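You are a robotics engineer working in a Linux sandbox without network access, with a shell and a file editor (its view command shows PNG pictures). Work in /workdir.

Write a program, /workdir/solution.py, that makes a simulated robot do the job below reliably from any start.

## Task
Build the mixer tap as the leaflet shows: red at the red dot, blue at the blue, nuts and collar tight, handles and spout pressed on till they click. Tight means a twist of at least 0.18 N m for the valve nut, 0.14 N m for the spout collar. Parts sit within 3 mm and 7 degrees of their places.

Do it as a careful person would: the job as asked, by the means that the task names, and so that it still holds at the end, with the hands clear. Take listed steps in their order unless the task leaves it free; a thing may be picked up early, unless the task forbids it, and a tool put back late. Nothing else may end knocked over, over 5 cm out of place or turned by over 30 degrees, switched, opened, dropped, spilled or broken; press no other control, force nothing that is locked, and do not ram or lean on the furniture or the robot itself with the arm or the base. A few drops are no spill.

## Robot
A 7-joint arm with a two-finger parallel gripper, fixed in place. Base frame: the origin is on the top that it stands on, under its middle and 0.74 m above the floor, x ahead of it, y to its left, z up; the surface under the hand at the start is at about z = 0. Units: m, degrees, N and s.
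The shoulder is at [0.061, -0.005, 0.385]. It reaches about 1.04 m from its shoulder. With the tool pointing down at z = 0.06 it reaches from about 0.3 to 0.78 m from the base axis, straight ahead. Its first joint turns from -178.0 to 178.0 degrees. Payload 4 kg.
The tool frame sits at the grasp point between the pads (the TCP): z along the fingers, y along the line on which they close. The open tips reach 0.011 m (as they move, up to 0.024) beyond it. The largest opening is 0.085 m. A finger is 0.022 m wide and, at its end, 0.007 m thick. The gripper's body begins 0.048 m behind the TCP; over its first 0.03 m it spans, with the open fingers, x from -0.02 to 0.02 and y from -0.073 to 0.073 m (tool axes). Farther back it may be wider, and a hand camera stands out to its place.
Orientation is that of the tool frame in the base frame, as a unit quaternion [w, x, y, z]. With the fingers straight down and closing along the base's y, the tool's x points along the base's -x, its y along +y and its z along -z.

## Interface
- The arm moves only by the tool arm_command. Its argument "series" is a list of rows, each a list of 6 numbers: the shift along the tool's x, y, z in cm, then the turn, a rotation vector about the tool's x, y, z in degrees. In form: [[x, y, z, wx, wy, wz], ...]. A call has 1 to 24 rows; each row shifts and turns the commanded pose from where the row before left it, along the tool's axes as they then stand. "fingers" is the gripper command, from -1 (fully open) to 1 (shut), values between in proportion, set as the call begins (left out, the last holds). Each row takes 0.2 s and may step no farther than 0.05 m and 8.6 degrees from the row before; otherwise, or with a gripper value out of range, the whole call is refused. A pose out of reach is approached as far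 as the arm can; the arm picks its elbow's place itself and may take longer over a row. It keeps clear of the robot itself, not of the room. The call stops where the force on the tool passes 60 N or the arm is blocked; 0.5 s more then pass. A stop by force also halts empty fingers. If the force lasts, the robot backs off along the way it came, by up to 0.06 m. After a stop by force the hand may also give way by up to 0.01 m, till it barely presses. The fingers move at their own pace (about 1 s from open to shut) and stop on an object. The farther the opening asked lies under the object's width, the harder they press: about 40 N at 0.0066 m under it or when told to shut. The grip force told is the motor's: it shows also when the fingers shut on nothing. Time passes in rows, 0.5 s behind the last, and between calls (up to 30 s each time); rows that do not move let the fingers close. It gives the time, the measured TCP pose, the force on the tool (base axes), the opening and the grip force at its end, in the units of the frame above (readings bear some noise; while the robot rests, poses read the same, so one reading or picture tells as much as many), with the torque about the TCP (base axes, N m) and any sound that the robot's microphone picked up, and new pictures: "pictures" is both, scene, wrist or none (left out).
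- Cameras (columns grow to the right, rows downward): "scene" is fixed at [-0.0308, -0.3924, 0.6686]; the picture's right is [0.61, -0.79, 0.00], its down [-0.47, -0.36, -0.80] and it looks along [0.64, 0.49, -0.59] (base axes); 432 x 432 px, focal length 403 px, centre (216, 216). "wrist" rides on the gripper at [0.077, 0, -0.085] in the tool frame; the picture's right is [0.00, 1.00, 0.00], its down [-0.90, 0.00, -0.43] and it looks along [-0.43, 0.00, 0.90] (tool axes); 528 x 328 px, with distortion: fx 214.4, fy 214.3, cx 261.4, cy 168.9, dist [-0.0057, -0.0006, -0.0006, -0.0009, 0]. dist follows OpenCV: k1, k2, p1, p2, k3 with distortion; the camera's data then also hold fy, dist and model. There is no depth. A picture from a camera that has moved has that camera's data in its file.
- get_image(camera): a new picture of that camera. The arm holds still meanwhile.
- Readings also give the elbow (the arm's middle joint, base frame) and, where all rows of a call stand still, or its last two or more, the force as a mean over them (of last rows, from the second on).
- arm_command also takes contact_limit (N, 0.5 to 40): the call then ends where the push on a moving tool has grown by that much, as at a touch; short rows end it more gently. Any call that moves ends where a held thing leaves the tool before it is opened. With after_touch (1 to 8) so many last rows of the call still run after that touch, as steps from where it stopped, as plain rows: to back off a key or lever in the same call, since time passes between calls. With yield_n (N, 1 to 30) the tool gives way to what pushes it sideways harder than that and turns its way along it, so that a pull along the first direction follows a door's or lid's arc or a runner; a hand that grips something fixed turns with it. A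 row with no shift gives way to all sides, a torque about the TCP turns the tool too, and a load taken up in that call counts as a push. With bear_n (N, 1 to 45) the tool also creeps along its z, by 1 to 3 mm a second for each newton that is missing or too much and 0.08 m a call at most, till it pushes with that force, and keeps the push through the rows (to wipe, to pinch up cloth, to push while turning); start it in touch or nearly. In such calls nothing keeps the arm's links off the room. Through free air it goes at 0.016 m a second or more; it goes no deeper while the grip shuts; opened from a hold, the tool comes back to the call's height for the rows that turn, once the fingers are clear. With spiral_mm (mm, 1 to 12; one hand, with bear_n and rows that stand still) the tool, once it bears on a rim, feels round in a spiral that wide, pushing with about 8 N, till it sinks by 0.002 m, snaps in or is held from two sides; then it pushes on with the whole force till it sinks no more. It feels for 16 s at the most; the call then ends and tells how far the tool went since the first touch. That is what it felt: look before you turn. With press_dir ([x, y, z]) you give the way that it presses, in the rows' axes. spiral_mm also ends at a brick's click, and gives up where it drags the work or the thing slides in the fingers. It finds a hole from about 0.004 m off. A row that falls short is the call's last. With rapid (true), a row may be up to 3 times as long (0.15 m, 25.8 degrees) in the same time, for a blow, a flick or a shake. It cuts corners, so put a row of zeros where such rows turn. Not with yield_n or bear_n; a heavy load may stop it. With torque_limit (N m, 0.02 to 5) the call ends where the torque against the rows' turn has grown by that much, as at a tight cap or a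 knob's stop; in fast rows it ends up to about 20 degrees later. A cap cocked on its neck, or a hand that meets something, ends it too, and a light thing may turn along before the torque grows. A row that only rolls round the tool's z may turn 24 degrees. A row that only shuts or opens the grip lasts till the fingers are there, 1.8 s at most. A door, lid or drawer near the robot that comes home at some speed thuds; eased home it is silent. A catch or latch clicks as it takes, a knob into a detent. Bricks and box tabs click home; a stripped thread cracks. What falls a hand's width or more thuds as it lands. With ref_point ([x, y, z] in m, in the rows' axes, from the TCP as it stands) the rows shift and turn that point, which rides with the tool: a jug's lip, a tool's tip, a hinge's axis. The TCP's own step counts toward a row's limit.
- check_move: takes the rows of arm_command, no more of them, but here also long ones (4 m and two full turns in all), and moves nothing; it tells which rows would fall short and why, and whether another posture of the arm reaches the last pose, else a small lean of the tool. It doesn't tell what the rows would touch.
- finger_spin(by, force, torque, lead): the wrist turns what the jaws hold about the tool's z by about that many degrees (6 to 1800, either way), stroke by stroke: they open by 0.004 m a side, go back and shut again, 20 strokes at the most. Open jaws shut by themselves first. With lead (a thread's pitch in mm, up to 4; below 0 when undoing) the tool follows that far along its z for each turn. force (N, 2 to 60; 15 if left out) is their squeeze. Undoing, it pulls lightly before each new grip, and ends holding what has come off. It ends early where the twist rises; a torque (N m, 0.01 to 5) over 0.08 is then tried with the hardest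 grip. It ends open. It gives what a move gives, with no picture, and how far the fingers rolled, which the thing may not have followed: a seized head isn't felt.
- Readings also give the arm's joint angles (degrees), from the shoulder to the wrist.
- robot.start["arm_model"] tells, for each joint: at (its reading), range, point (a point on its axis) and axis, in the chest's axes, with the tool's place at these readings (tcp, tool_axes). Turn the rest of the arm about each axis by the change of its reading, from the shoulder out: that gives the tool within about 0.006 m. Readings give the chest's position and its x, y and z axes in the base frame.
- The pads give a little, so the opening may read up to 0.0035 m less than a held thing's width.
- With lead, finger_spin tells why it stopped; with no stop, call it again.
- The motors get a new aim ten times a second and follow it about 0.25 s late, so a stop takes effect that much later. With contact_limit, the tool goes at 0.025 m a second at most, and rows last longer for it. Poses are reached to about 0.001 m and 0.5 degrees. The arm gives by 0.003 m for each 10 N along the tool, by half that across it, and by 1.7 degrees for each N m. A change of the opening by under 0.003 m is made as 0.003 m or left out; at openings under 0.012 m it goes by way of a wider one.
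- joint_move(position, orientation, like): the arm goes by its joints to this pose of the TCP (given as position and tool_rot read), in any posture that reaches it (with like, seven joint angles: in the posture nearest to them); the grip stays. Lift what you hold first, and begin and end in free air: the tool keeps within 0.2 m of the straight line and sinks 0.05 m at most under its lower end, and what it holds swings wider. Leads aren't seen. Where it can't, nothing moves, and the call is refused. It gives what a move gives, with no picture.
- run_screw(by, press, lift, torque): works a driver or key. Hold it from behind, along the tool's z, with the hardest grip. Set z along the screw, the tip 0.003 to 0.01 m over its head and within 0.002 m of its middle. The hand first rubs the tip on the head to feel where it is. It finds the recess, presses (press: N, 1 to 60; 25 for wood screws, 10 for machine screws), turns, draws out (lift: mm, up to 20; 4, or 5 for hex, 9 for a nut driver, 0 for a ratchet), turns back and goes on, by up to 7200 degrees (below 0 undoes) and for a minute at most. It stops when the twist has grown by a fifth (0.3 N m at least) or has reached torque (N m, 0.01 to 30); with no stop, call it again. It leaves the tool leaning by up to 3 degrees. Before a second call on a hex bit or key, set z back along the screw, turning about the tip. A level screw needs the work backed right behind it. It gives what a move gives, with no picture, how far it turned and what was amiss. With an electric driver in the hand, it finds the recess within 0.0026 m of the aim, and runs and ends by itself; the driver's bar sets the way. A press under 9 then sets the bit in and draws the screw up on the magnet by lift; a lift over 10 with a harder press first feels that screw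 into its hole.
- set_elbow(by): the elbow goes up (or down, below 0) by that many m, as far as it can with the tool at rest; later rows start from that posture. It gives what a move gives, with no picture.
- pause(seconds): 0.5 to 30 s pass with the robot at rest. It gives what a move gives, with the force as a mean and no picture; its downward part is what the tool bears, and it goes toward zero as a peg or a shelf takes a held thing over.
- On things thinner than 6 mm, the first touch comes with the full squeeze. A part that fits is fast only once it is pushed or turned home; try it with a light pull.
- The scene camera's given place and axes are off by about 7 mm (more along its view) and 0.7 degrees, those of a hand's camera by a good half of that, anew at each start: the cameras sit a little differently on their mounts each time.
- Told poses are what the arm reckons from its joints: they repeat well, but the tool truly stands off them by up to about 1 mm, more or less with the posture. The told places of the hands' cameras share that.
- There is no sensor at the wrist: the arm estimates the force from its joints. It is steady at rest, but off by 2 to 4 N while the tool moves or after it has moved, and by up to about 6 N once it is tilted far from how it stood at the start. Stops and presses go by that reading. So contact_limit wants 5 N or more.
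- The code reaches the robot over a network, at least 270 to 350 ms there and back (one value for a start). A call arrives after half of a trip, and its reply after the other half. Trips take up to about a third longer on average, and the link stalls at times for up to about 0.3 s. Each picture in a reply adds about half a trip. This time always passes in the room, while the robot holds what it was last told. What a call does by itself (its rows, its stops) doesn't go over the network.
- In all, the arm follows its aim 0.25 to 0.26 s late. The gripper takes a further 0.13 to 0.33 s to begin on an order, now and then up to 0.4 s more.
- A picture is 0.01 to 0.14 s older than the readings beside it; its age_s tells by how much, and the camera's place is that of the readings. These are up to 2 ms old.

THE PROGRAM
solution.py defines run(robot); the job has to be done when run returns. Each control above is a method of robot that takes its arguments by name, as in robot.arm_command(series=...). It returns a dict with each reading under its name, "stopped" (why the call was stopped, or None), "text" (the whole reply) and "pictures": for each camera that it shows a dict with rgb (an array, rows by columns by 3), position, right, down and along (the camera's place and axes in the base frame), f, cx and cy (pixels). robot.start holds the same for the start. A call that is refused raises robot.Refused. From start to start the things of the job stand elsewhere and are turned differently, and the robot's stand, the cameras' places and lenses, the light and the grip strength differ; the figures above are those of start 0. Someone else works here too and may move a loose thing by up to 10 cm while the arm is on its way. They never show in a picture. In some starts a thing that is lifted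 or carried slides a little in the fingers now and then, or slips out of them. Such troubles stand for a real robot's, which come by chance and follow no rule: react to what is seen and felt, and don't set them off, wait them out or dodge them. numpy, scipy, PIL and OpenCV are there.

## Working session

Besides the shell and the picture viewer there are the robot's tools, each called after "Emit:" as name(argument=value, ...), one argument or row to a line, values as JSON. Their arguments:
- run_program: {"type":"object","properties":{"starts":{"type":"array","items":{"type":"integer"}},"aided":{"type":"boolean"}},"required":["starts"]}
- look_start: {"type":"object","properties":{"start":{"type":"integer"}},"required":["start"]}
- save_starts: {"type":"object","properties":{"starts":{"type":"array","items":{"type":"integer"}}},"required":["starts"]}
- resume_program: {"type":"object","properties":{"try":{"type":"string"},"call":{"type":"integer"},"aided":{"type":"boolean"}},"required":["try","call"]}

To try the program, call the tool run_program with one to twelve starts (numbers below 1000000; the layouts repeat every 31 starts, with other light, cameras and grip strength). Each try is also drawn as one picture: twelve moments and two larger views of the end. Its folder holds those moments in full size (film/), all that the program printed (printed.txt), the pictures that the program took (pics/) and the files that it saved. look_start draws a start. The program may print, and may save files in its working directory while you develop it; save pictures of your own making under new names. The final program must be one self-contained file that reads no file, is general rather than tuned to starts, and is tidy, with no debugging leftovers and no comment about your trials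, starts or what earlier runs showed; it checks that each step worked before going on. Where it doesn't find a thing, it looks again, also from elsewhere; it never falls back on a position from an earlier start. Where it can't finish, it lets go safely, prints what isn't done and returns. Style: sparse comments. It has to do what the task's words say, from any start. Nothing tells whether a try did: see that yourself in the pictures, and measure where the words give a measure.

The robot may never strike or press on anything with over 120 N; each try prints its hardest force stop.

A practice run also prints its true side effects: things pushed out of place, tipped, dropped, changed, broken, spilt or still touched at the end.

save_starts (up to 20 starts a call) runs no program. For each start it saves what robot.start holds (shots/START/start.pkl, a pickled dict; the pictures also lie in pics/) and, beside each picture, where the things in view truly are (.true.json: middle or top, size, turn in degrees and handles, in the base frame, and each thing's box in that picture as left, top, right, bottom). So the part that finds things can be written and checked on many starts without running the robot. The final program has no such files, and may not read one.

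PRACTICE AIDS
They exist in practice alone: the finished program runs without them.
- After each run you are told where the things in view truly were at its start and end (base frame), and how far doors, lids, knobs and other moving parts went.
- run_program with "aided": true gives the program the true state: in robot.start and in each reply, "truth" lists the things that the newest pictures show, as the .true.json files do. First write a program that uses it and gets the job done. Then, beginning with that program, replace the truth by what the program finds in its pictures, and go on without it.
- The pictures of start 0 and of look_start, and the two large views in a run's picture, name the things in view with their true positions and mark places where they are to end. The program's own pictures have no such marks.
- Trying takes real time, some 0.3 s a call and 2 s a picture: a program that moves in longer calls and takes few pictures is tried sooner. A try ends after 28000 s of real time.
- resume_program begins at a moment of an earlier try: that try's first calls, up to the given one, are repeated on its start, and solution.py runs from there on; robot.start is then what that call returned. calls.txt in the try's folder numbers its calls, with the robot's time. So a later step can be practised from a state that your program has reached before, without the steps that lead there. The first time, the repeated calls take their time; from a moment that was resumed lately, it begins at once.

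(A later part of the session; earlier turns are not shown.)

View /workdir/tmp/a.png

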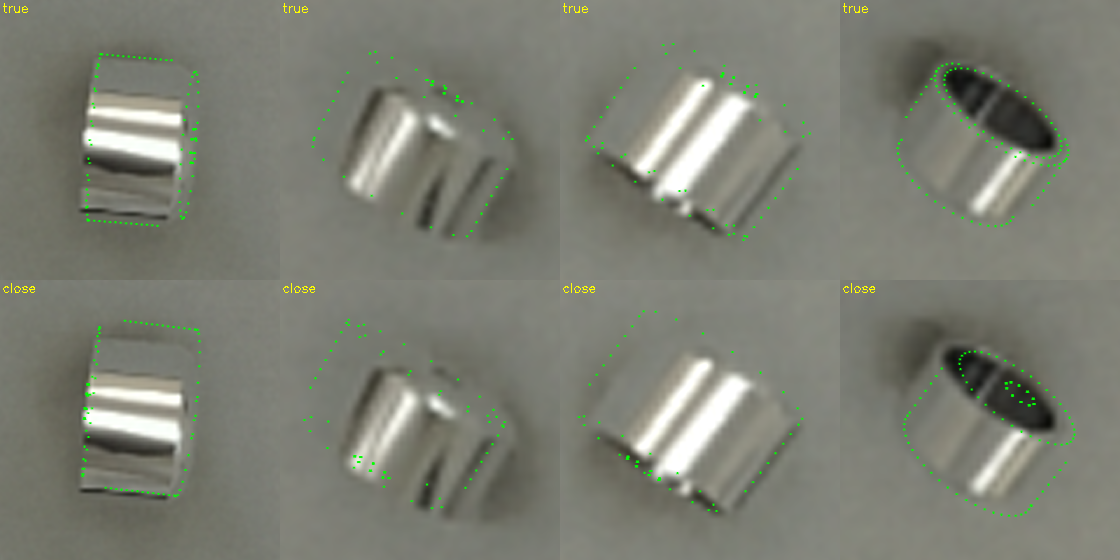

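```bash
cd /workdir && ls && wc -l src/*.py && cat dev/build.py && cat dev/odd.sh dev/sp.sh dev/ss.sh
```

```text
bak
dev
pics
runs
shots
solution.py
src
start0
tmp
  183 src/10_base.py
   97 src/20_kit.py
   69 src/25_hand.py
  178 src/30_shot.py
  182 src/40_find.py
  163 src/50_arm.py
  151 src/60_table.py
  410 src/70_worker.py
  377 src/80_job.py
 1810 total
"""build.py [final | extra files...]: lines ending in '#DEV' are left out of the final build."""
import glob,sys
s=''.join(open(f).read() for f in sorted(glob.glob('/workdir/src/*.py')))
if sys.argv[1:]==['final']:
    s=''.join(l for l in s.splitlines(True) if not l.rstrip().endswith('#DEV')).rstrip()+'\n'
else:
    for f in sys.argv[1:]: s+='\n'+open(f).read()
    s+=open('/workdir/dev/devlog.py').read()
compile(s,'solution.py','exec')
open('/workdir/solution.py','w').write(s); print(len(s.splitlines()),'lines')
bash dev/ss.sh $(cd runs; ls -d $1_*) | grep -E "==|<[^syc]|<stop|L.*L.*L|hold|plan[5-9]|plan[1-9][0-9]|click45" | cut -c1-${2:-260}
for r in runs/$1_*; do b=$(grep ^mount $r/notes.txt | tail -1 | awk '{printf "%.1f", $(NF-1)}'); echo -n "${r:5} b=$b "; awk '/STEP spout/,0' $r/notes.txt | grep -E "SAY yaw|^check spout|click at|^sight spout" | sed -E 's/SAY yaw ([-0-9.]+) ([0-9.]+).*yaw ([-0-9.]+).*/[e \1 s\2 T\3]/; s/check spout dz [^ ]+ ([^ ]+) TRUE.*yaw ([-0-9.]+).*/chk \1 T\2/; s/click at /c/; s/sight spout.*\] (-?[0-9]+) [0-9.]+ TRUE.*yaw ([-0-9.]+) tilt ([0-9]+).*/sight \1+90 T\2 t\3/' | tr '\n' ' ' | cut -c1-250; done
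#!/bin/bash
python /workdir/dev/s.py "$@" | sed 's/TRUE \[[^]]*\] yaw [-0-9.]* //g; s/ z \[[^]]*\]//g; s/; the comma[^>]*//g; s/[-0-9.]* tilt/ t/g; s/SAY //g; s/ chk [^ ]* [^ ]*//g; s/the force on the tool changed by as much as was asked/touch/g; s/\/14\.0//g'
```

```bash
cd /workdir && cat src/60_table.py
```

```text
# ---------------------------------------------------------------- what is where

def cuboid(low, high, step):
    """Points on the faces of a box."""
    points = lattice(*[span(a, b, step) for a, b in zip(low, high)])
    return points[(np.isclose(points, low) | np.isclose(points, high)).any(1)]


STAND_POINTS = np.vstack([cuboid((-0.117, -0.132, 0.05), (0.122, 0.242, 0.112), 0.015),
                          Shape(rods=[(0.11, 0, 0.05), (0.04, (-0.065, 0.185, 0.1), (-0.065, 0.185, 0.8)),
                                      (0.065, (0.06, 0, 0.1), (0.06, 0, 0.45))]).skin(0.02)])
BOARD_POINTS = np.vstack([cuboid((-0.124, -0.0445, 0), (0.124, 0.0445, BOARD_TOP), 0.007),
                          cuboid((-0.143, -0.01, 0), (0.143, 0.01, 0.005), 0.007),
                          cuboid((-SOCKET_PITCH, -0.011, 0.03), (SOCKET_PITCH, 0.011, 0.05), 0.007)]
                         + [Shape(rods=[(0.022, BOARD_TOP, 0.06), (0.015, 0.06, RIM)]).skin() + x * EX
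                            for x in SOCKET_RADII])
BOARD_SPOTS = np.r_[lattice(span(-0.11, 0.11, 0.02), [-0.031, 0.031], [BOARD_TOP]),
                    lattice([-0.11, 0.11], [-0.01, 0.01], [BOARD_TOP])]
LEAFLET_POINTS = np.vstack([lattice(span(-0.212, 0.212, 0.012), span(0, 1, 0.035)) @ [EX, (0, 0.135, 0.266)],
                            lattice([-0.212, 0.212], span(0, 1, 0.04)) @ [EX, (0, -0.056, 0.266)] + 0.195 * EY,
                            lattice(span(-0.8, 0.8, 0.03), [0.22], span(0, 0.5, 0.03))])


@dataclass(eq=False)
class Part:
    """tried lists the places where the hand has gone for it in vain."""
    kind: Kind
    pose: Pose = None
    touched: bool = False
    fitted: bool = False
    tried: tuple = ()

    def may_have_fallen(self):
        return self.touched or len(self.tried) > 1

    def credit(self, pose):
        return 0.8 ** sum(np.linalg.norm(pose.p - place) < 0.02 for place in self.tried)

    def points(self):
        return self.pose.out(self.kind.skin)

    def ground(self):
        """The place under its middle, on what bears it."""
        return np.r_[self.kind.middle(self.pose)[:2], self.points()[:, 2].min()]

    def stands(self):
        return self.pose is not None and self.pose.tilt < 5


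class Table:
    """Where the things are. A part whose pose is None has to be looked for."""

    def __init__(self, board):
        self.board, self.leaflet, self.block = board, None, None
        self.spout = Part(SPOUT)
        self.parts = [Part(kind) for kind in SMALL_PARTS] + [self.spout]

    def loose(self, kind):
        return [part for part in self.parts if part.kind is kind and part.pose and not part.fitted]

    def missing(self):
        return [part for part in self.parts if not part.pose and part is not self.spout]

    def upset(self):
        return [part for part in self.parts if part.may_have_fallen() and not part.fitted and part is not self.spout]

    def points(self, without=None):
        """Points on everything that the hand must keep clear of."""
        groups = [STAND_POINTS, self.board.out(BOARD_POINTS)]
        groups += [part.points() for part in self.parts if part.pose and part is not without]
        if self.leaflet:
            groups.append(self.leaflet.out(LEAFLET_POINTS))
        if self.block:
            groups.append(self.block.out(np.r_[BLOCK.skin(), cuboid((-0.035, -0.035, 0), (0.035, 0.035, BLOCK_PLATE), 0.006)]))
        return np.vstack(groups)

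    def bare(self, cells, margin=0.01):
        """Which places nothing known stands on."""
        def within(pose, half_x, half_y):
            return (np.abs(pose.into(cells)[..., :2]) < (half_x, half_y)).all(-1)
        taken = within(self.board, 0.126, 0.047) | within(self.board, 0.143, 0.012)
        taken |= np.hypot(cells[..., 0], cells[..., 1]) < 0.11
        if self.leaflet:
            taken |= within(self.leaflet @ standing((0, 0.2)), 0.215, 0.205)
        if self.block:
            taken |= within(self.block, 0.037, 0.037)
        for part in self.parts:
            if part.pose:
                away = np.linalg.norm((cells - part.kind.middle(part.pose))[..., :2], axis=-1)
                taken |= away < max(part.kind.width / 2, 0.01) + margin
        return ~taken

    def update(self, shots):
        """Finds the leaflet, the spout and all loose parts anew."""
        leaflet, score = find_leaflet(shots, self.board)
        note("leaflet", leaflet.p, score)  #DEV
        self.leaflet = leaflet if score > 0.35 else self.leaflet
        loose = [part for part in self.parts if not part.fitted]
        before = {part: part.pose.p for part in loose if part.pose and not (part.touched or part.tried)}
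        self.block = None
        for part in loose:
            part.pose = None
        block, score = find_block(shots, self.board, self.bare)
        note("block", block and block.p, score)  #DEV
        self.block = block if score > 0.2 else None
        if self.block and self.spout in loose:
            spout, score = fit_spout(shots, block)
            note("spout", spout.p, spout.yaw, score)  #DEV
            self.spout.pose = spout if score > 0.2 else None
        if not self.spout.pose:
            spout, score = find_lying_spout(shots, self.board, self.bare)
            note("lying spout", spout.p, spout.R[:, 2], spout.R[:, 0], score)  #DEV
            self.spout.pose = spout if score > 0.25 else None
        for fallen in (False, False, True):
            if self.missing():
                self.assign(shots, likely_spots(shots, self.board, self.bare, len(self.missing()) + 8), fallen, before)
        for part in self.upset():
            if not part.pose or part.credit(part.pose) < 1:
                self.search_board(shots, part)

    def assign(self, shots, spots, fallen, before):
        """Shares out the spots among the missing parts, in favour of those that were there before."""
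        missing, fits = self.missing(), []
        cases = [(part.kind, fallen or part.may_have_fallen()) for part in missing]
        for spot in spots:
            views = best_views(shots, spot, 4)
            if views:
                fits.append({case: find_part(views, spot, *case) for case in set(cases)})
        scores, credits = np.zeros((2, len(fits), len(missing)))
        for row, col in np.ndindex(scores.shape):
            pose, score = fits[row][cases[col]]
            scores[row, col] = score * (1.5 if np.linalg.norm(pose.p - before.get(missing[col], np.inf)) < 0.005 else 1)
            credits[row, col] = missing[col].credit(pose)
        for row, col in sorted(zip(*linear_sum_assignment(-scores * credits)), key=lambda cell: -scores[cell]):
            part, (pose, _) = missing[col], fits[row][cases[col]]
            note("found", part.kind.name, pose.p, round(pose.yaw), round(pose.tilt), round(_, 2))  #DEV
            least = 0.26 if part.kind.colour in HANDLES or part.may_have_fallen() else 0.33
            if scores[row, col] > least and self.bare(part.kind.middle(pose), 0.002):
                part.pose = pose

    def search_board(self, shots, part):
        """Looks for a part that has fallen on the board, beside the tap."""
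        fits = [find_part(best_views(shots, spot, 4), spot, part.kind) for spot in self.board.out(BOARD_SPOTS)]
        for pose, score in sorted(fits, key=lambda fit: -fit[1]):
            x, y, _ = np.abs(self.board.into(pose.out(part.kind.skin))).T
            note("on board", part.kind.name, self.board.into(pose.p), round(pose.yaw), round(pose.tilt), round(score, 2))  #DEV
            if score * part.credit(pose) > 0.33 and np.hypot(np.maximum(x - SOCKET_PITCH, 0), y).min() > 0.005:
                part.pose = pose
                return
```

```bash
cd /workdir && cat src/40_find.py
```

```text
# ---------------------------------------------------------------- finding things

def peaks(values, size, count):
    """Indices of the highest local maxima."""
    places = np.argwhere((values == ndimage.maximum_filter(values, size)) & (values > 0))
    return places[np.argsort(-values[tuple(places.T)])[:count]]


def board_guesses(shot, count=3):
    """Poses at which a board-sized patch of wood lies on the table."""
    cell = 0.008
    xs, ys = span(-0.3, 0.9, cell), span(-0.84, 0.84, cell)
    ground = lattice(xs, ys, [BOARD_TOP]).reshape(len(xs), len(ys), 3)
    wood = shot.colour("wood", shot.pixels(ground)) * shot.sees(ground)
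    window = lattice(*[np.arange(-20, 21) * cell] * 2, [0])
    yaws, scores = np.arange(0, 180, 7.5), []
    for yaw in yaws:
        beyond = (np.abs(window @ turn(UP, yaw))[:, :2] - BOARD_HALF).max(1).reshape(41, 41)
        inside, around = (beyond < 0) & (beyond > -0.02), (beyond > 0.004) & (beyond < 0.03)
        scores.append(cv2.filter2D(wood, -1, inside / inside.sum() - around / around.sum()))
    best, which = np.max(scores, axis=0), np.argmax(scores, axis=0)
    return [standing((xs[i], ys[j]), 0, yaws[which[i, j]]) for i, j in peaks(best - 0.15, 9, count)]


def find_board(shot):
    """The likeliest pose of the board in one picture, and its score."""
    best = (None, 0.0)
    for guess in board_guesses(shot):
        poses = [guess.turned(UP, flip + a) for flip in (0, 180) for a in span(-7.5, 7.5, 1.5)]
        pose, _ = search([shot], BOARD, poses, level_shifts(0.014, 0.002), 4.0)
        for flip in (0, 180):
            fitted = refine([shot], BOARD, pose.turned(UP, flip), (EX, EY, UP), (UP,))
            score = match([shot], BOARD, fitted)
            if score > best[1]:
                best = (fitted, score)
    return best


def calibrate(shots, board, mount):
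    """Fits the hand camera's mount and the board's pose to pictures of the board."""
    fits = []
    for shot in shots:
        pose, _ = search([shot], BOARD, [board.turned(UP, a) for a in (-1.5, 0, 1.5)], level_shifts(0.026, 0.002), 4.0)
        pose = refine([shot], BOARD, pose, (EX, EY, UP), (UP,))
        if match([shot], BOARD, pose) > 0.4:
            fits.append((shot, pose))
    if len(fits) < 4:
        raise Trouble("the board does not show in the hand camera")
    loose = np.array([0.005] * 3 + [0.01] * 3 + [0.01])

    def settle(x):
        for shot, _ in fits:
            shot.remount(x[:7] * loose)
        return standing(x[7:9] / 1000, 0, x[9])

    x = np.r_[mount / loose, 1000 * board.p[:2], board.yaw]
    for _ in range(3):
        pairs = [(shot, trace(shot, BOARD, pose, 2.0)) for shot, pose in fits]

        def residuals(x):
            pose = settle(x)
            return np.concatenate([misfit(shot, pose, p) for shot, p in pairs] + [0.3 * x[:7]])
        x = least_squares(residuals, x, loss="soft_l1", f_scale=0.3, max_nfev=30).x
        fits = [(shot, settle(x)) for shot, _ in fits]
    return x[:7] * loose, settle(x)


def best_views(shots, point, count=5):
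    """The pictures that show a point from nearest by."""
    return sorted((s for s in shots if s.sees(point)), key=lambda s: np.linalg.norm(s.eye.p - point))[:count]


def share(shots, colour, points):
    """How much of what shows at the points is of that colour."""
    amount = sum((s.colour(colour, s.pixels(points)) * s.sees(points)).sum() for s in shots)
    return amount / max(sum(s.sees(points).sum() for s in shots), 1)


def find_leaflet(shots, board):
    behind = board @ standing((0, 0.25))
    views = best_views(shots, behind.p, 6)
    shifts = lattice(span(-0.2, 0.2, 0.05), span(-0.12, 0.15, 0.003), [0]) @ board.R.T
    pose, _ = search(views, Shape(lines=LEAFLET.lines[:1]), [behind.turned(UP, a) for a in span(-15, 15, 1)], shifts, 8.0)
    shifts = lattice(span(-0.2, 0.2, 0.003), span(-0.09, 0.03, 0.003), [0]) @ pose.R.T
    pose = refine(views, LEAFLET, search(views, LEAFLET, [pose], shifts, 16.0)[0], spins=(UP,))
    return pose, match(views, LEAFLET, pose)


def table_map(shots, board, measure, height):
    """The mean of measure(shot, pixels) over the table round the board, with the cells' places."""
    xs, ys = span(-0.56, 0.56, 0.003), span(-0.4, 0.4, 0.003)
    cells = board.out(lattice(xs, ys, [height])).reshape(len(xs), len(ys), 3)
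    total, weight = 0.0, 1e-6
    for shot in shots:
        pixels = shot.pixels(cells)
        nearness = sample(shot.open, pixels) / np.linalg.norm(cells - shot.eye.p, axis=2) ** 6
        total, weight = total + nearness * measure(shot, pixels), weight + nearness
    return total / weight, cells


def in_block(block, yaw):
    return standing(block.p, BLOCK_PLATE, yaw)


def fit_spout(shots, block):
    """The spout's pose in its block, and its score."""
    views = best_views(shots, block.p + 0.12 * UP, 6)
    if not views:
        return block, 0.0
    pose, _ = search(views, NECK, [in_block(block, a) for a in range(0, 360, 4)], level_shifts(0.002, 0.002), 4.0)
    pose = refine(views, NECK, pose, spins=(UP,))
    return pose, match(views, NECK, pose)


def find_block(shots, board, bare_table):
    wood, cells = table_map(shots, board, lambda shot, pixels: shot.colour("wood", pixels), BLOCK_PLATE)
    wood = ndimage.gaussian_filter(wood * bare_table(cells), 5)
    best = (None, 0.0)
    for i, j in peaks(wood - 0.25, 15, 6):
        views = best_views(shots, cells[i, j], 4)
        poses = [standing(cells[i, j], 0, a) for a in range(0, 90, 6)]
        pose = refine(views, BLOCK, search(views, BLOCK, poses, level_shifts(0.02, 0.0025), 4.0)[0], spins=(UP,))
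        best = max(best, (pose, match(views, BLOCK, pose)), key=lambda found: found[1])
    return best


def likeness(shots, kind, pose):
    """Edge score of a part at a pose, lessened where its colour is missing."""
    skin = pose.out(kind.skin)
    fit = min(1, share(shots, kind.colour, skin) / kind.coloured)
    if kind.colour in ("pale", "black"):
        fit *= np.clip(1.3 - 2 * sum(share(shots, colour, skin) for colour in ("red", "blue", "brass")), 0, 1)
    return fit * match(shots, kind.shape, pose)


def fit_part(shots, kind, poses, reach=0.012):
    """The pose of a part within reach of one of the poses."""
    shots = [shot.crisp() for shot in shots] if kind is SPOUT else shots
    step = np.clip(1.2 * shots[0].pixel_size(poses[0].p), reach / 12, 0.002)
    pose, _ = search(shots, kind.shape, poses, level_shifts(reach, step), 3.0)
    return refine(shots, kind.shape, pose, spins=(UP,) if len(poses) > 1 else ())


def find_part(shots, spot, kind, fallen=True):
    """The pose of a part near a spot, and its likeness. If it may have fallen, all its stances are tried."""
    poses = [fit_part(shots, kind, kind.stances(spot, 0, 0))]
    if fallen:
        for stances in (kind.stances(spot, *fall) for fall in kind.falls):
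            poses += [fit_part(shots, kind, stances[i:i + 9], 0.01 + kind.height / 4) for i in range(0, len(stances), 9)]
        poses.sort(key=lambda pose: sum(evidence(shot, kind.shape, pose) for shot in shots))
    return poses[-1], likeness(shots, kind, poses[-1])


def find_lying_spout(shots, board, bare_table):
    busy, cells = table_map(shots, board, lambda shot, pixels: sample(shot.busy, pixels), 0.009)
    busy = busy * bare_table(cells)
    ridges = ndimage.gaussian_filter(busy, 1.5) - ndimage.gaussian_filter(busy, 5)
    guesses = []
    for pose in (pose for fall in SPOUT.falls for pose in SPOUT.stances(0 * UP, *fall)):
        stencil = np.histogram2d(*(pose.out(SPOUT.skin) @ board.R).T[:2], span(-0.1515, 0.1515, 0.003))[0] > 0
        scores = cv2.filter2D(ridges, -1, stencil / stencil.sum(), borderType=cv2.BORDER_CONSTANT)
        guesses.append((pose.shifted(cells.reshape(-1, 3)[scores.argmax()] * (1, 1, 0)), scores.max()))
    pose, _ = max(guesses, key=lambda guess: guess[1])
    views = best_views(shots, SPOUT.middle(pose), 4) or shots
    pose = fit_part(views, SPOUT, [pose.turned(UP, a, SPOUT.middle(pose)) for a in span(-10, 10, 2)])
    return pose, likeness(views, SPOUT, pose)


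def roundness(shot, pixels):
    """High where edges of all directions lie close together, as round a small thing."""
    def spread(layer):
        return cv2.GaussianBlur(layer, (0, 0), 5)
    mixed = spread(shot.busy ** 2) - np.linalg.norm(spread(shot.edge * shot.busy[..., None]), axis=2)
    return sample(np.log(np.maximum(mixed / 0.01, 1)), pixels)


def likely_spots(shots, board, bare_table, count):
    values, cells = table_map(shots, board, roundness, 0.012)
    values = ndimage.gaussian_filter(np.exp(values) * bare_table(cells), 2)
    return [cells[i, j] * (1, 1, 0) for i, j in peaks(values - 5, 9, count)]
```

```bash
cd /workdir && cat src/70_worker.py
```

```text
# ---------------------------------------------------------------- looking, reaching, carrying

OVERVIEW = 0.31
GRIP_ROOM, TURN_ROOM = 0.084, 0.105


def leaning(yaw, lean):
    return hanging((0, 0), 0, yaw).R @ turn(EY, lean)


def drawn_back(tool):
    return tool.shifted(-0.08 * tool.R[:, 2])


def grips_at(part, spot, yaws):
    """Tool poses with the finger tips at a spot, or as near as table and palm allow; the hand may lean
    about its closing line."""
    points = part.points()
    for lean, yaw in lattice(span(-55, 55, 5), yaws):
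        R = leaning(yaw, lean)
        slope = abs(R[2, 0])
        height = max(spot[2], points[:, 2].min() + 0.0025 + (0.011 - 0.01 * slope) * slope)
        tool = Pose([*spot[:2], height] - R @ [-0.01 * R[2, 0], 0, tip_reach(part.kind.width)], R)
        lifts = [lift for lift in span(0, 0.021, 0.003) if not in_palm(tool.into(points - lift * UP))]
        if lifts:
            yield tool.shifted(lifts[0] * UP)


def grips(part):
    """Ways to take a part so that it can be set upright, as (cost, tool pose)."""
    kind, axis = part.kind, part.pose.R[:, 2]
    if abs(axis[2]) > 0.9:
        yaws = part.pose.yaw + np.array(kind.grip_yaws)
        spot = part.pose.out(kind.tips * UP) if part.stands() else part.ground()
    else:
        yaws = heading(axis) + np.array([0, 180])
        spot = part.pose.out(kind.waist * UP) - 0.008 * UP
    for tool in grips_at(part, spot, yaws):
        askew = angle_between(tool.R[:, 2], -axis)
        yield (askew > 1) + askew / 25 + 10 * (not part.stands() and askew > max(part.pose.tilt, 90) - 33), tool


def makeshift_grips(part):
    """Other ways to take a lying part: the spout anywhere along its tube, the rest by their two ends."""
    ends = [(a, b) for _, a, b in SPOUT.shape.rods] if part.kind is SPOUT else [(0 * UP, part.kind.height * UP)]
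    for a, b in part.pose.out(ends):
        yaws = heading(b - a) + np.array([0, 180] if part.kind is SPOUT else [-90, 90])
        for tool in grips_at(part, (a + b) / 2 - 0.008 * UP, yaws):
            yield (180 - tool.tilt) / 25, tool


def righting_cost(kind, pose, points):
    """How hard it would be to take a lying part from the side of its top, so as to stand it up."""
    tools = [Pose(pose.out(kind.waist * UP) + 0.02 * UP, leaning(heading(pose.R[:, 2]) + yaw, lean))
             for yaw, lean in ((0, -45), (180, 45))]
    tool = min(tools, key=strain)
    return min(strain(tool), 8) + 500 * (0.012 - Hand(kind.opening).clearance([tool], points, 0.012))


def side_views(spout):
    """Tool poses over the spout, with their cost, from which the camera looks past its arch at the block."""
    back = unit((SHOULDER - spout.p) * (1, 1, 0))
    for side, lean in lattice([-90, 90], span(0, 30, 5)):
        tool = hanging(spout.p, 0.223, spout.yaw + side).turned(np.cross(UP, back), lean)
        yield lean / 25 + abs(polar(tool)[3]) / 180, tool


def way_in(tool, checks, gap, slants):
    """Corners of a way from above to a tool pose that is free for all (hand, points), or None."""
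    level = unit(tool.R[:, 0] * (1, 1, 0))
    for slant, rise in lattice(slants, (0.06, 0.025)):
        door = tool.shifted(slant * level + rise * UP)
        corners = [door, tool.shifted(0.012 * UP), tool]
        poses = through(corners[::-1] + [door.shifted(0.2 * UP)], 0.01)
        if all(hand.clearance(poses, points, gap) >= gap for hand, points in checks):
            return corners
    return None


def apart_from(points, place):
    """The points without those of the socket at a place."""
    return points[np.hypot(*(points - place)[:, :2].T) > 0.029]


class Worker:
    """Looks, moves among the things, takes parts up and sets them down."""

    def __init__(self, robot):
        self.robot, self.arm = robot, Arm(robot)
        self.mount, self.tool_from_camera, self.finger_middle = None, None, 0.0
        self.table, self.held, self.in_hand = None, None, None

    def look(self):
        """A new picture from the hand. Its camera's place also tells the tool's pose most exactly."""
        picture = self.robot.get_image(camera="wrist")["pictures"]["wrist"]
        if self.tool_from_camera:
            self.arm.tool = camera_pose(picture) @ self.tool_from_camera
        return Shot(picture, self.mount, self.arm.tool, self.arm.opening)

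    def look_from(self, xy, yaw, height=OVERVIEW):
        goal = polar(hanging(xy, height, yaw))
        goal[0], goal[3] = np.clip(goal[0], 0.27, 0.67), np.clip(goal[3], -155, 155)
        self.travel(from_polar(goal), FULL_OPENING)
        return self.look()

    def look_closely(self, place):
        tools = [(0, hanging(place, 0.12, yaw)) for yaw in range(0, 360, 10)]
        self.travel(self.plan(tools, 0.05, self.table.points(), slants=[0])[-1], 0.05)
        return self.look()

    def spot_board(self):
        """A rough pose of the board, from where the hand is or else from a look round."""
        for azimuth in (None, 0, 45, 90, -45, -90):
            if azimuth is None:
                shots = [self.look()]
            else:
                shots = [self.look_from(standing(SHOULDER, 0, azimuth).out(0.5 * EX), azimuth)]
            shots.append(Shot(self.robot.get_image(camera="scene")["pictures"]["scene"]))
            pose, score = max(map(find_board, shots), key=lambda found: found[1])
            if score > 0.42:
                return pose.at_height(0)
        raise Trouble("the tap's board is not to be seen")

    def overview(self, board, wide=False):
        stations = np.array([(-0.25, 0), (-0.25, 0.16), (0, 0.16), (0.25, 0.16), (0.25, 0), (0, -0.04)])
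        stations, slant = (stations * (1.3, 1.5), 30) if wide else (stations, 90)
        return [self.look_from(board.out([x, side * y, 0]), board.yaw + slant + 90 * (side - 1))
                for side in (-1, 1) for x, y in stations[::-side]]

    def get_bearings(self):
        """Finds the board and the things round it, and calibrates the hand camera on the board."""
        board = self.spot_board()
        shots = self.overview(board)
        self.tool_from_camera = mean_pose([s.told.inverse() @ s.tool for s in shots])
        self.mount, board = calibrate(shots, board, np.zeros(7))
        for i, shot in enumerate(shots):
            shots[i] = Shot(shot.picture, self.mount, shot.tool, shot.opening)
        board = max((board, board.turned(UP, 180)), key=lambda pose: match(shots, BOARD, pose))
        self.table, self.arm.facing = Table(board), heading(board.p - SHOULDER)
        self.table.update(shots)
        shots = best_views(shots, board.p, 4)
        for yaw in self.arm.facing + np.array([90, 0, -90]):
            shots.append(self.look_from(standing(board.p, 0, yaw).out(-0.03 * EX), yaw, 0.21))
        for x in SOCKET_RADII:
            with suppress(Trouble):
                shots.append(self.look_closely(board.out(x * EX)))
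        self.mount, self.table.board = calibrate(shots, board, self.mount)
        last = shots[-1]
        pads = refine([Shot(last.picture, self.mount)], pad_edges(last.opening), last.tool, last.tool.R.T[1:])
        self.finger_middle = last.tool.into(pads.p)[1]
        note("mount", self.mount * 1e3, self.table.board.p, self.table.board.yaw, self.finger_middle * 1e3)  #DEV
        return shots

    def look_round(self, wide=False):
        """Finds the loose things anew, with a closer look at those that may have fallen."""
        shots = self.overview(self.table.board, wide)
        self.table.update(shots)
        for part in [part for part in self.table.upset() if part.pose]:
            with suppress(Trouble):
                spot = part.ground()
                part.pose, _ = find_part([self.look_closely(spot)] + best_views(shots, spot, 3), spot, part.kind)
                note("SAY close", round(part.pose.tilt), true(part.kind, spot)[-34:])  #DEV

    def hand(self, opening=None):
        opening = min(self.arm.opening if opening is None else opening, FULL_OPENING)
        return Hand(opening, self.held and self.held.kind, self.in_hand)

    def route(self, goal, opening=None):
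        """Poses up, and poses across and down to goal, no higher than the things on the way call for."""
        start, end = self.arm.polar(), polar(goal)
        hands, points = (self.hand(), self.hand(opening)), self.table.points(self.held) if self.table else STAND_POINTS
        gap = 0.03 if self.held and self.held.kind is SPOUT else 0.016
        for height in span(min(start[2], end[2], OVERVIEW), OVERVIEW, 0.02):
            over_start, over_end = (np.r_[c[:2], max(c[2], height), c[3:]] for c in (start, end))
            across = through([from_polar(over_start)] + arc(over_start, over_end), 0.016)
            if all(hand.clearance(across, points, gap) >= gap for hand in hands):
                break
        step = 0.022 if self.held else 0.048
        rise = arc(start, over_start, step) if height > start[2] else []
        across = [from_polar(over_start)] + arc(over_start, over_end, step)
        sink = across[-1:] + arc(over_end, end, step) if height > end[2] else []
        return rise, across + sink

    def travel(self, goal, opening=None):
        self.arm.unwind()
        rise, rest = self.route(goal, opening)
        if rise and opening and abs(opening - self.arm.opening) > 0.002:
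            self.arm.move(rise)
            rise = []
        self.arm.move(rise + rest, opening)

    def plan(self, options, opening, points, wanted=None, slants=(0, 0.03, -0.03, 0.06, -0.06, 0.1, -0.1)):
        """The way in to the best of the (cost, tool pose) options that is in reach, and free for the
        hand and for the part that it holds or wants."""
        self.arm.unwind()
        hand, ranked = self.hand(opening), []
        for cost, tool in options:
            cost += strain(tool) + strain(tool.at_height(max(tool.p[2] + 0.1, 0.17))) / 2 + abs(polar(tool)[3]) / 180
            gap = hand.clearance([tool], points, 0.014) if cost < 30 else 0
            if gap > 0.0015:
                ranked.append((cost + 0.016 / gap, gap, tool))
        for cost, gap, tool in sorted(ranked, key=lambda option: option[0])[:100]:
            checks = [(hand, points)]
            if wanted:
                checks.append((Hand(opening, wanted.kind, tool.inverse() @ wanted.pose),
                               points[KDTree(wanted.points()).query(points)[0] > 0.012]))
            corners = way_in(tool, checks, min(0.8 * gap, 0.008), slants)
            if corners and self.arm.reaches(sum(self.route(corners[0]), []) + through(corners)):
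                note("plan cost %.1f gap %.1f" % (cost, gap * 1e3), polar(tool), corners[0].p - tool.p)  #DEV
                return corners
        raise Blocked("no free way for the hand")

    def sight(self, part, door):
        """Goes to the start of the way in and corrects the part's pose by a picture from there.
        A faint match counts for more once a look round has found the part again."""
        kind, table, opening = part.kind, self.table, part.kind.opening
        if kind is SPOUT and part.stands():
            self.travel(min(side_views(part.pose), key=lambda view: view[0] + strain(view[1]))[1], opening)
            shots = [self.look()]
            table.block = refine(shots, BLOCK, search(shots, BLOCK, [table.block], level_shifts(0.03, 0.001))[0])
            pose = in_block(table.block, part.pose.yaw)
            score = 1.8 * match(shots, BLOCK, table.block) * share(shots, "wood", pose.p + level_shifts(0.03, 0.005))
        else:
            self.travel(door, opening)
            angle, reach = (2, 0.005) if kind is SPOUT else (20, 0.012)
            turns = span(-angle, angle, angle / 2) if kind.period or abs(part.pose.R[2, 2]) < 0.9 else [0]
            shots = [self.look()]
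            pose = fit_part(shots, kind, [part.pose.turned(UP, a, kind.middle(part.pose)) for a in turns], reach)
            score = likeness(shots, kind, pose)
        note("sight", kind.name, pose.p, (pose.p - part.pose.p) * 1e3, round(pose.yaw), round(score, 2), true(kind, pose.p))  #DEV
        if score < 0.375 * part.credit(part.pose):
            raise Trouble("the %s is not where it was" % kind.name)
        part.pose = pose

    def feels(self, kind):
        """Whether the fingers have stopped on a thing of that width."""
        return -0.5 * kind.squeeze < self.arm.opening - kind.width < 0.008

    def holds(self):
        """Whether the held part is still there once the fingers have had time to shut."""
        self.arm.aim = self.arm.tool
        self.arm.send([self.arm.aim] * 4)
        return self.feels(self.held.kind)

    def grasp(self, part, options):
        """Shuts the fingers on a part where it is; gives the corners of the way out."""
        arm, kind, before = self.arm, part.kind, part.pose
        part.tried += (part.pose.p,)
        arm.raise_elbow()
        corners = self.plan(options, kind.opening, self.table.points(part), part)
        self.sight(part, corners[0])
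        corners = [part.pose @ before.inverse() @ corner for corner in corners]
        if kind is SPOUT:
            self.travel(corners[0])
        part.touched = True
        try:
            arm.aim = arm.tool
            arm.move(through([arm.aim] + corners), contact_limit=8)
            arm.settle(corners[-1], 0.001)
            arm.grip(kind.width - kind.squeeze)
            if not self.feels(kind):
                raise Trouble("the fingers did not get the " + kind.name)
        except Trouble:
            arm.grip(kind.opening)
            arm.move(through([arm.aim] + [corner for corner in corners[::-1] if corner.p[2] > arm.aim.p[2]]))
            raise
        self.look()
        self.held, self.in_hand, part.tried = part, arm.tool.inverse() @ part.pose, ()
        self.in_hand.p[1] += self.finger_middle - kind.middle(self.in_hand)[1]
        note("in hand", self.in_hand.p * 1e3, arm.opening)  #DEV
        return corners[-2::-1]

    def take(self, part, ways=grips):
        way_out = self.grasp(part, ways(part))
        self.arm.move(through([self.arm.aim] + way_out, 0.006 if part.kind is SPOUT else 0.016))

    def held_pose(self):
        return self.arm.tool @ self.in_hand

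    def let_go(self):
        part = self.held
        part.pose, self.held = self.held_pose(), None
        self.arm.grip(part.kind.opening)

    def holds_true(self):
        """Whether a new picture shows the held part sitting as it was taken. The fingers hide a slim one."""
        if self.held.kind.width < 0.02:
            return True
        shots, shape = [self.look()], self.held.kind.shape
        here, best = (search(shots, shape, [self.held_pose()], np.outer(span(-reach, reach, 0.0003), self.arm.tool.R[:, 0]))[1]
                      for reach in (0.0018, 0.009))
        fit = refine(shots, shape, self.held_pose(), self.arm.tool.R.T[:2])  #DEV
        note("hold", (fit.p - self.held_pose().p) @ self.arm.tool.R * 1e3, "%.2f best %.2f at 0" % (here, best), self.arm.opening, self.held_pose().p, true(self.held.kind, self.held_pose().p))  #DEV
        return here > max(0.8 * best, 0.28)

    def free_spots(self, count=12):
        """Places near the board with room for the hand, well apart, the best first."""
        points, chosen = self.table.points(self.held), []
        spots = self.table.board.out(lattice(span(-0.24, 0.24, 0.02), span(-0.2, 0.1, 0.02), [0]))
        room = np.array([np.hypot(*(points - spot)[:, :2].T).min() for spot in spots])
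        off_reach = np.abs(np.hypot(*(spots - SHOULDER)[:, :2].T) - 0.55)
        cost = 0.1 * (off_reach + np.linalg.norm(spots - self.table.board.p, axis=1)) - np.minimum(room, 0.07)
        for i in np.argsort(cost):
            if room[i] >= min(room.max(), 0.05) and all(np.linalg.norm(spots[i] - other) > 0.045 for other in chosen):
                chosen.append(spots[i])
        return chosen[:count]

    def layings(self):
        """Ways to put the held part on the table, as (cost, tool pose): standing if the hand can lean
        that far, else on its side, for the next grip to stand it up."""
        kind, axis, points = self.held.kind, self.in_hand.R[:, 2], self.table.points(self.held)
        askew, spots = heading((-axis[2], -axis[0])), self.free_spots()
        for tilt, side, yaw in lattice([0, 10, kind.falls[0][0], self.held.pose.tilt], [-1, 1], span(0, 345, 15)):
            lean = wrap(side * tilt - askew)
            if abs(lean) < 60 and (tilt or side > 0):
                for rank, spot in enumerate(spots):
                    pose = kind.resting(spot + 0.003 * UP, leaning(yaw, lean) @ self.in_hand.R)
                    cost = tilt / 5 if tilt <= 10 else tilt / 10 + righting_cost(kind, pose, points)
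                    yield cost + 0.02 * rank, pose @ self.in_hand.inverse()

    def set_down(self, ways=None):
        """Puts the held part on a free spot, from where it can be taken better."""
        arm, part = self.arm, self.held
        corners = self.plan(ways or self.layings(), part.kind.opening, self.table.points(part))
        self.travel(corners[0])
        arm.move(through(corners[:2], 0.022))
        arm.feel(-0.018 * UP)
        self.let_go()
        R = turn(UP, part.pose.yaw) if part.pose.tilt < 30 else part.pose.R
        part.pose = part.kind.resting(part.ground() * (1, 1, 0), R)
        arm.move(through([arm.aim] + corners[-2::-1]))

    def lift_out(self, part, kind, ways):
        """Moves a part to a free spot as it lies, gripping it as if it were of that kind."""
        moved, part.pose, part.touched = replace(part, kind=kind), None, True
        try:
            self.take(moved, ways)
            points = self.table.points()
            poses = [kind.resting(spot + 0.003 * UP, turn(UP, yaw) @ moved.pose.R)
                     for spot in self.free_spots() for yaw in range(0, 360, 15)]
            self.set_down((0 if moved.stands() else righting_cost(part.kind, pose, points), pose @ self.in_hand.inverse())
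                          for pose in poses)
        finally:
            part.pose = None if self.held else moved.pose

    def get_at(self, part):
        """Frees a part that the usual grips cannot take: lifts it out, or else moves its nearest neighbour away."""
        note("SAY get at")  #DEV
        kind = part.kind
        try:
            if kind in HANDLES.values() and abs(part.pose.tilt - 90) > 80:
                return self.lift_out(part, replace(kind, width=HANDLE_SPAN, grip_yaws=(0, 90, 180, 270)), grips)
            if kind not in HANDLES.values() and abs(part.pose.tilt - 90) < 20:
                return self.lift_out(part, kind if kind is SPOUT else replace(kind, width=kind.height), makeshift_grips)
        except Blocked:
            if self.held:
                raise
        others = {np.linalg.norm(other.ground() - part.ground()): other
                  for small in SMALL_PARTS for other in self.table.loose(small) if other is not part}
        if min(others, default=np.inf) > 0.08:
            raise Blocked("the hand cannot get at the " + kind.name)
        self.take(others[min(others)])
        return self.set_down()

    def swings(self):
        """Ways to turn the spout in its block, as (cost, grip, angle)."""
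        spout = self.table.spout
        points = apart_from(self.table.points(spout), spout.pose.p)
        for cost, grip in grips(spout):
            hand = Hand(SPOUT.opening, SPOUT, grip.inverse() @ spout.pose)
            for side in (-1, 1) if cost < 2.3 else ():
                for angle in side * span(0, 120, 10):
                    tool = grip.turned(UP, angle, spout.pose.p)
                    effort = strain(grip.shifted(0.1 * UP)) + strain(tool.shifted(0.1 * UP))
                    if effort > 5 or abs(polar(grip)[3] + angle) > 140 or hand.clearance([tool], points, 0.012) < 0.012:
                        break
                    yield cost + effort, grip, angle

    def make_room(self, place, room):
        """Swings the spout round in its block if its arch hangs over a place where the hand has to work."""
        arm, table, spout = self.arm, self.table, self.table.spout
        loose = [part.pose.p for part in table.parts if part.pose and not part.fitted]
        sockets = [table.board.out(x * EX) for x in SOCKET_RADII]

        def lack(angle, places, room):
            arch = spout.pose.turned(UP, angle).out(np.outer(span(0.03, 0.092, 0.01), EX))
            return np.maximum(room - np.linalg.norm((arch[:, None] - places)[..., :2], axis=2).min(0), 0).sum()

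        def drawback(swing):
            cost, _, angle = swing
            crowding = 2 * lack(angle, [place], room) + lack(angle, loose, GRIP_ROOM) + lack(angle, sockets, TURN_ROOM)
            return crowding + 0.005 * cost + 1e-5 * abs(angle)
        if spout.fitted or not spout.stands() or lack(0, [place], room) < 0.012:
            return
        _, grip, angle = min(self.swings(), key=drawback, default=(0, None, 0))
        if lack(angle, [place], room) < lack(0, [place], room) - 0.012:
            note("SAY swing", angle, "%.3f %.3f %.3f" % (lack(0, [place], room), lack(angle, [place], room), lack(angle, sockets, TURN_ROOM)), "lean %d" % round(180 - grip.tilt))  #DEV
            with suppress(Blocked):
                self.grasp(spout, [(0, grip)])
                arm.move([arm.aim.turned(UP, a, spout.pose.p) for a in span(0, angle, 6)])
                self.leave_spout()

    def leave_spout(self):
        """Lets go of the spout in its block and draws the fingers back from under its arch."""
        arm, spout = self.arm, self.held
        self.let_go()
        spout.pose = in_block(self.table.block, spout.pose.yaw)
        arm.send(line(arm.aim, drawn_back(arm.aim), 0.02))
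```

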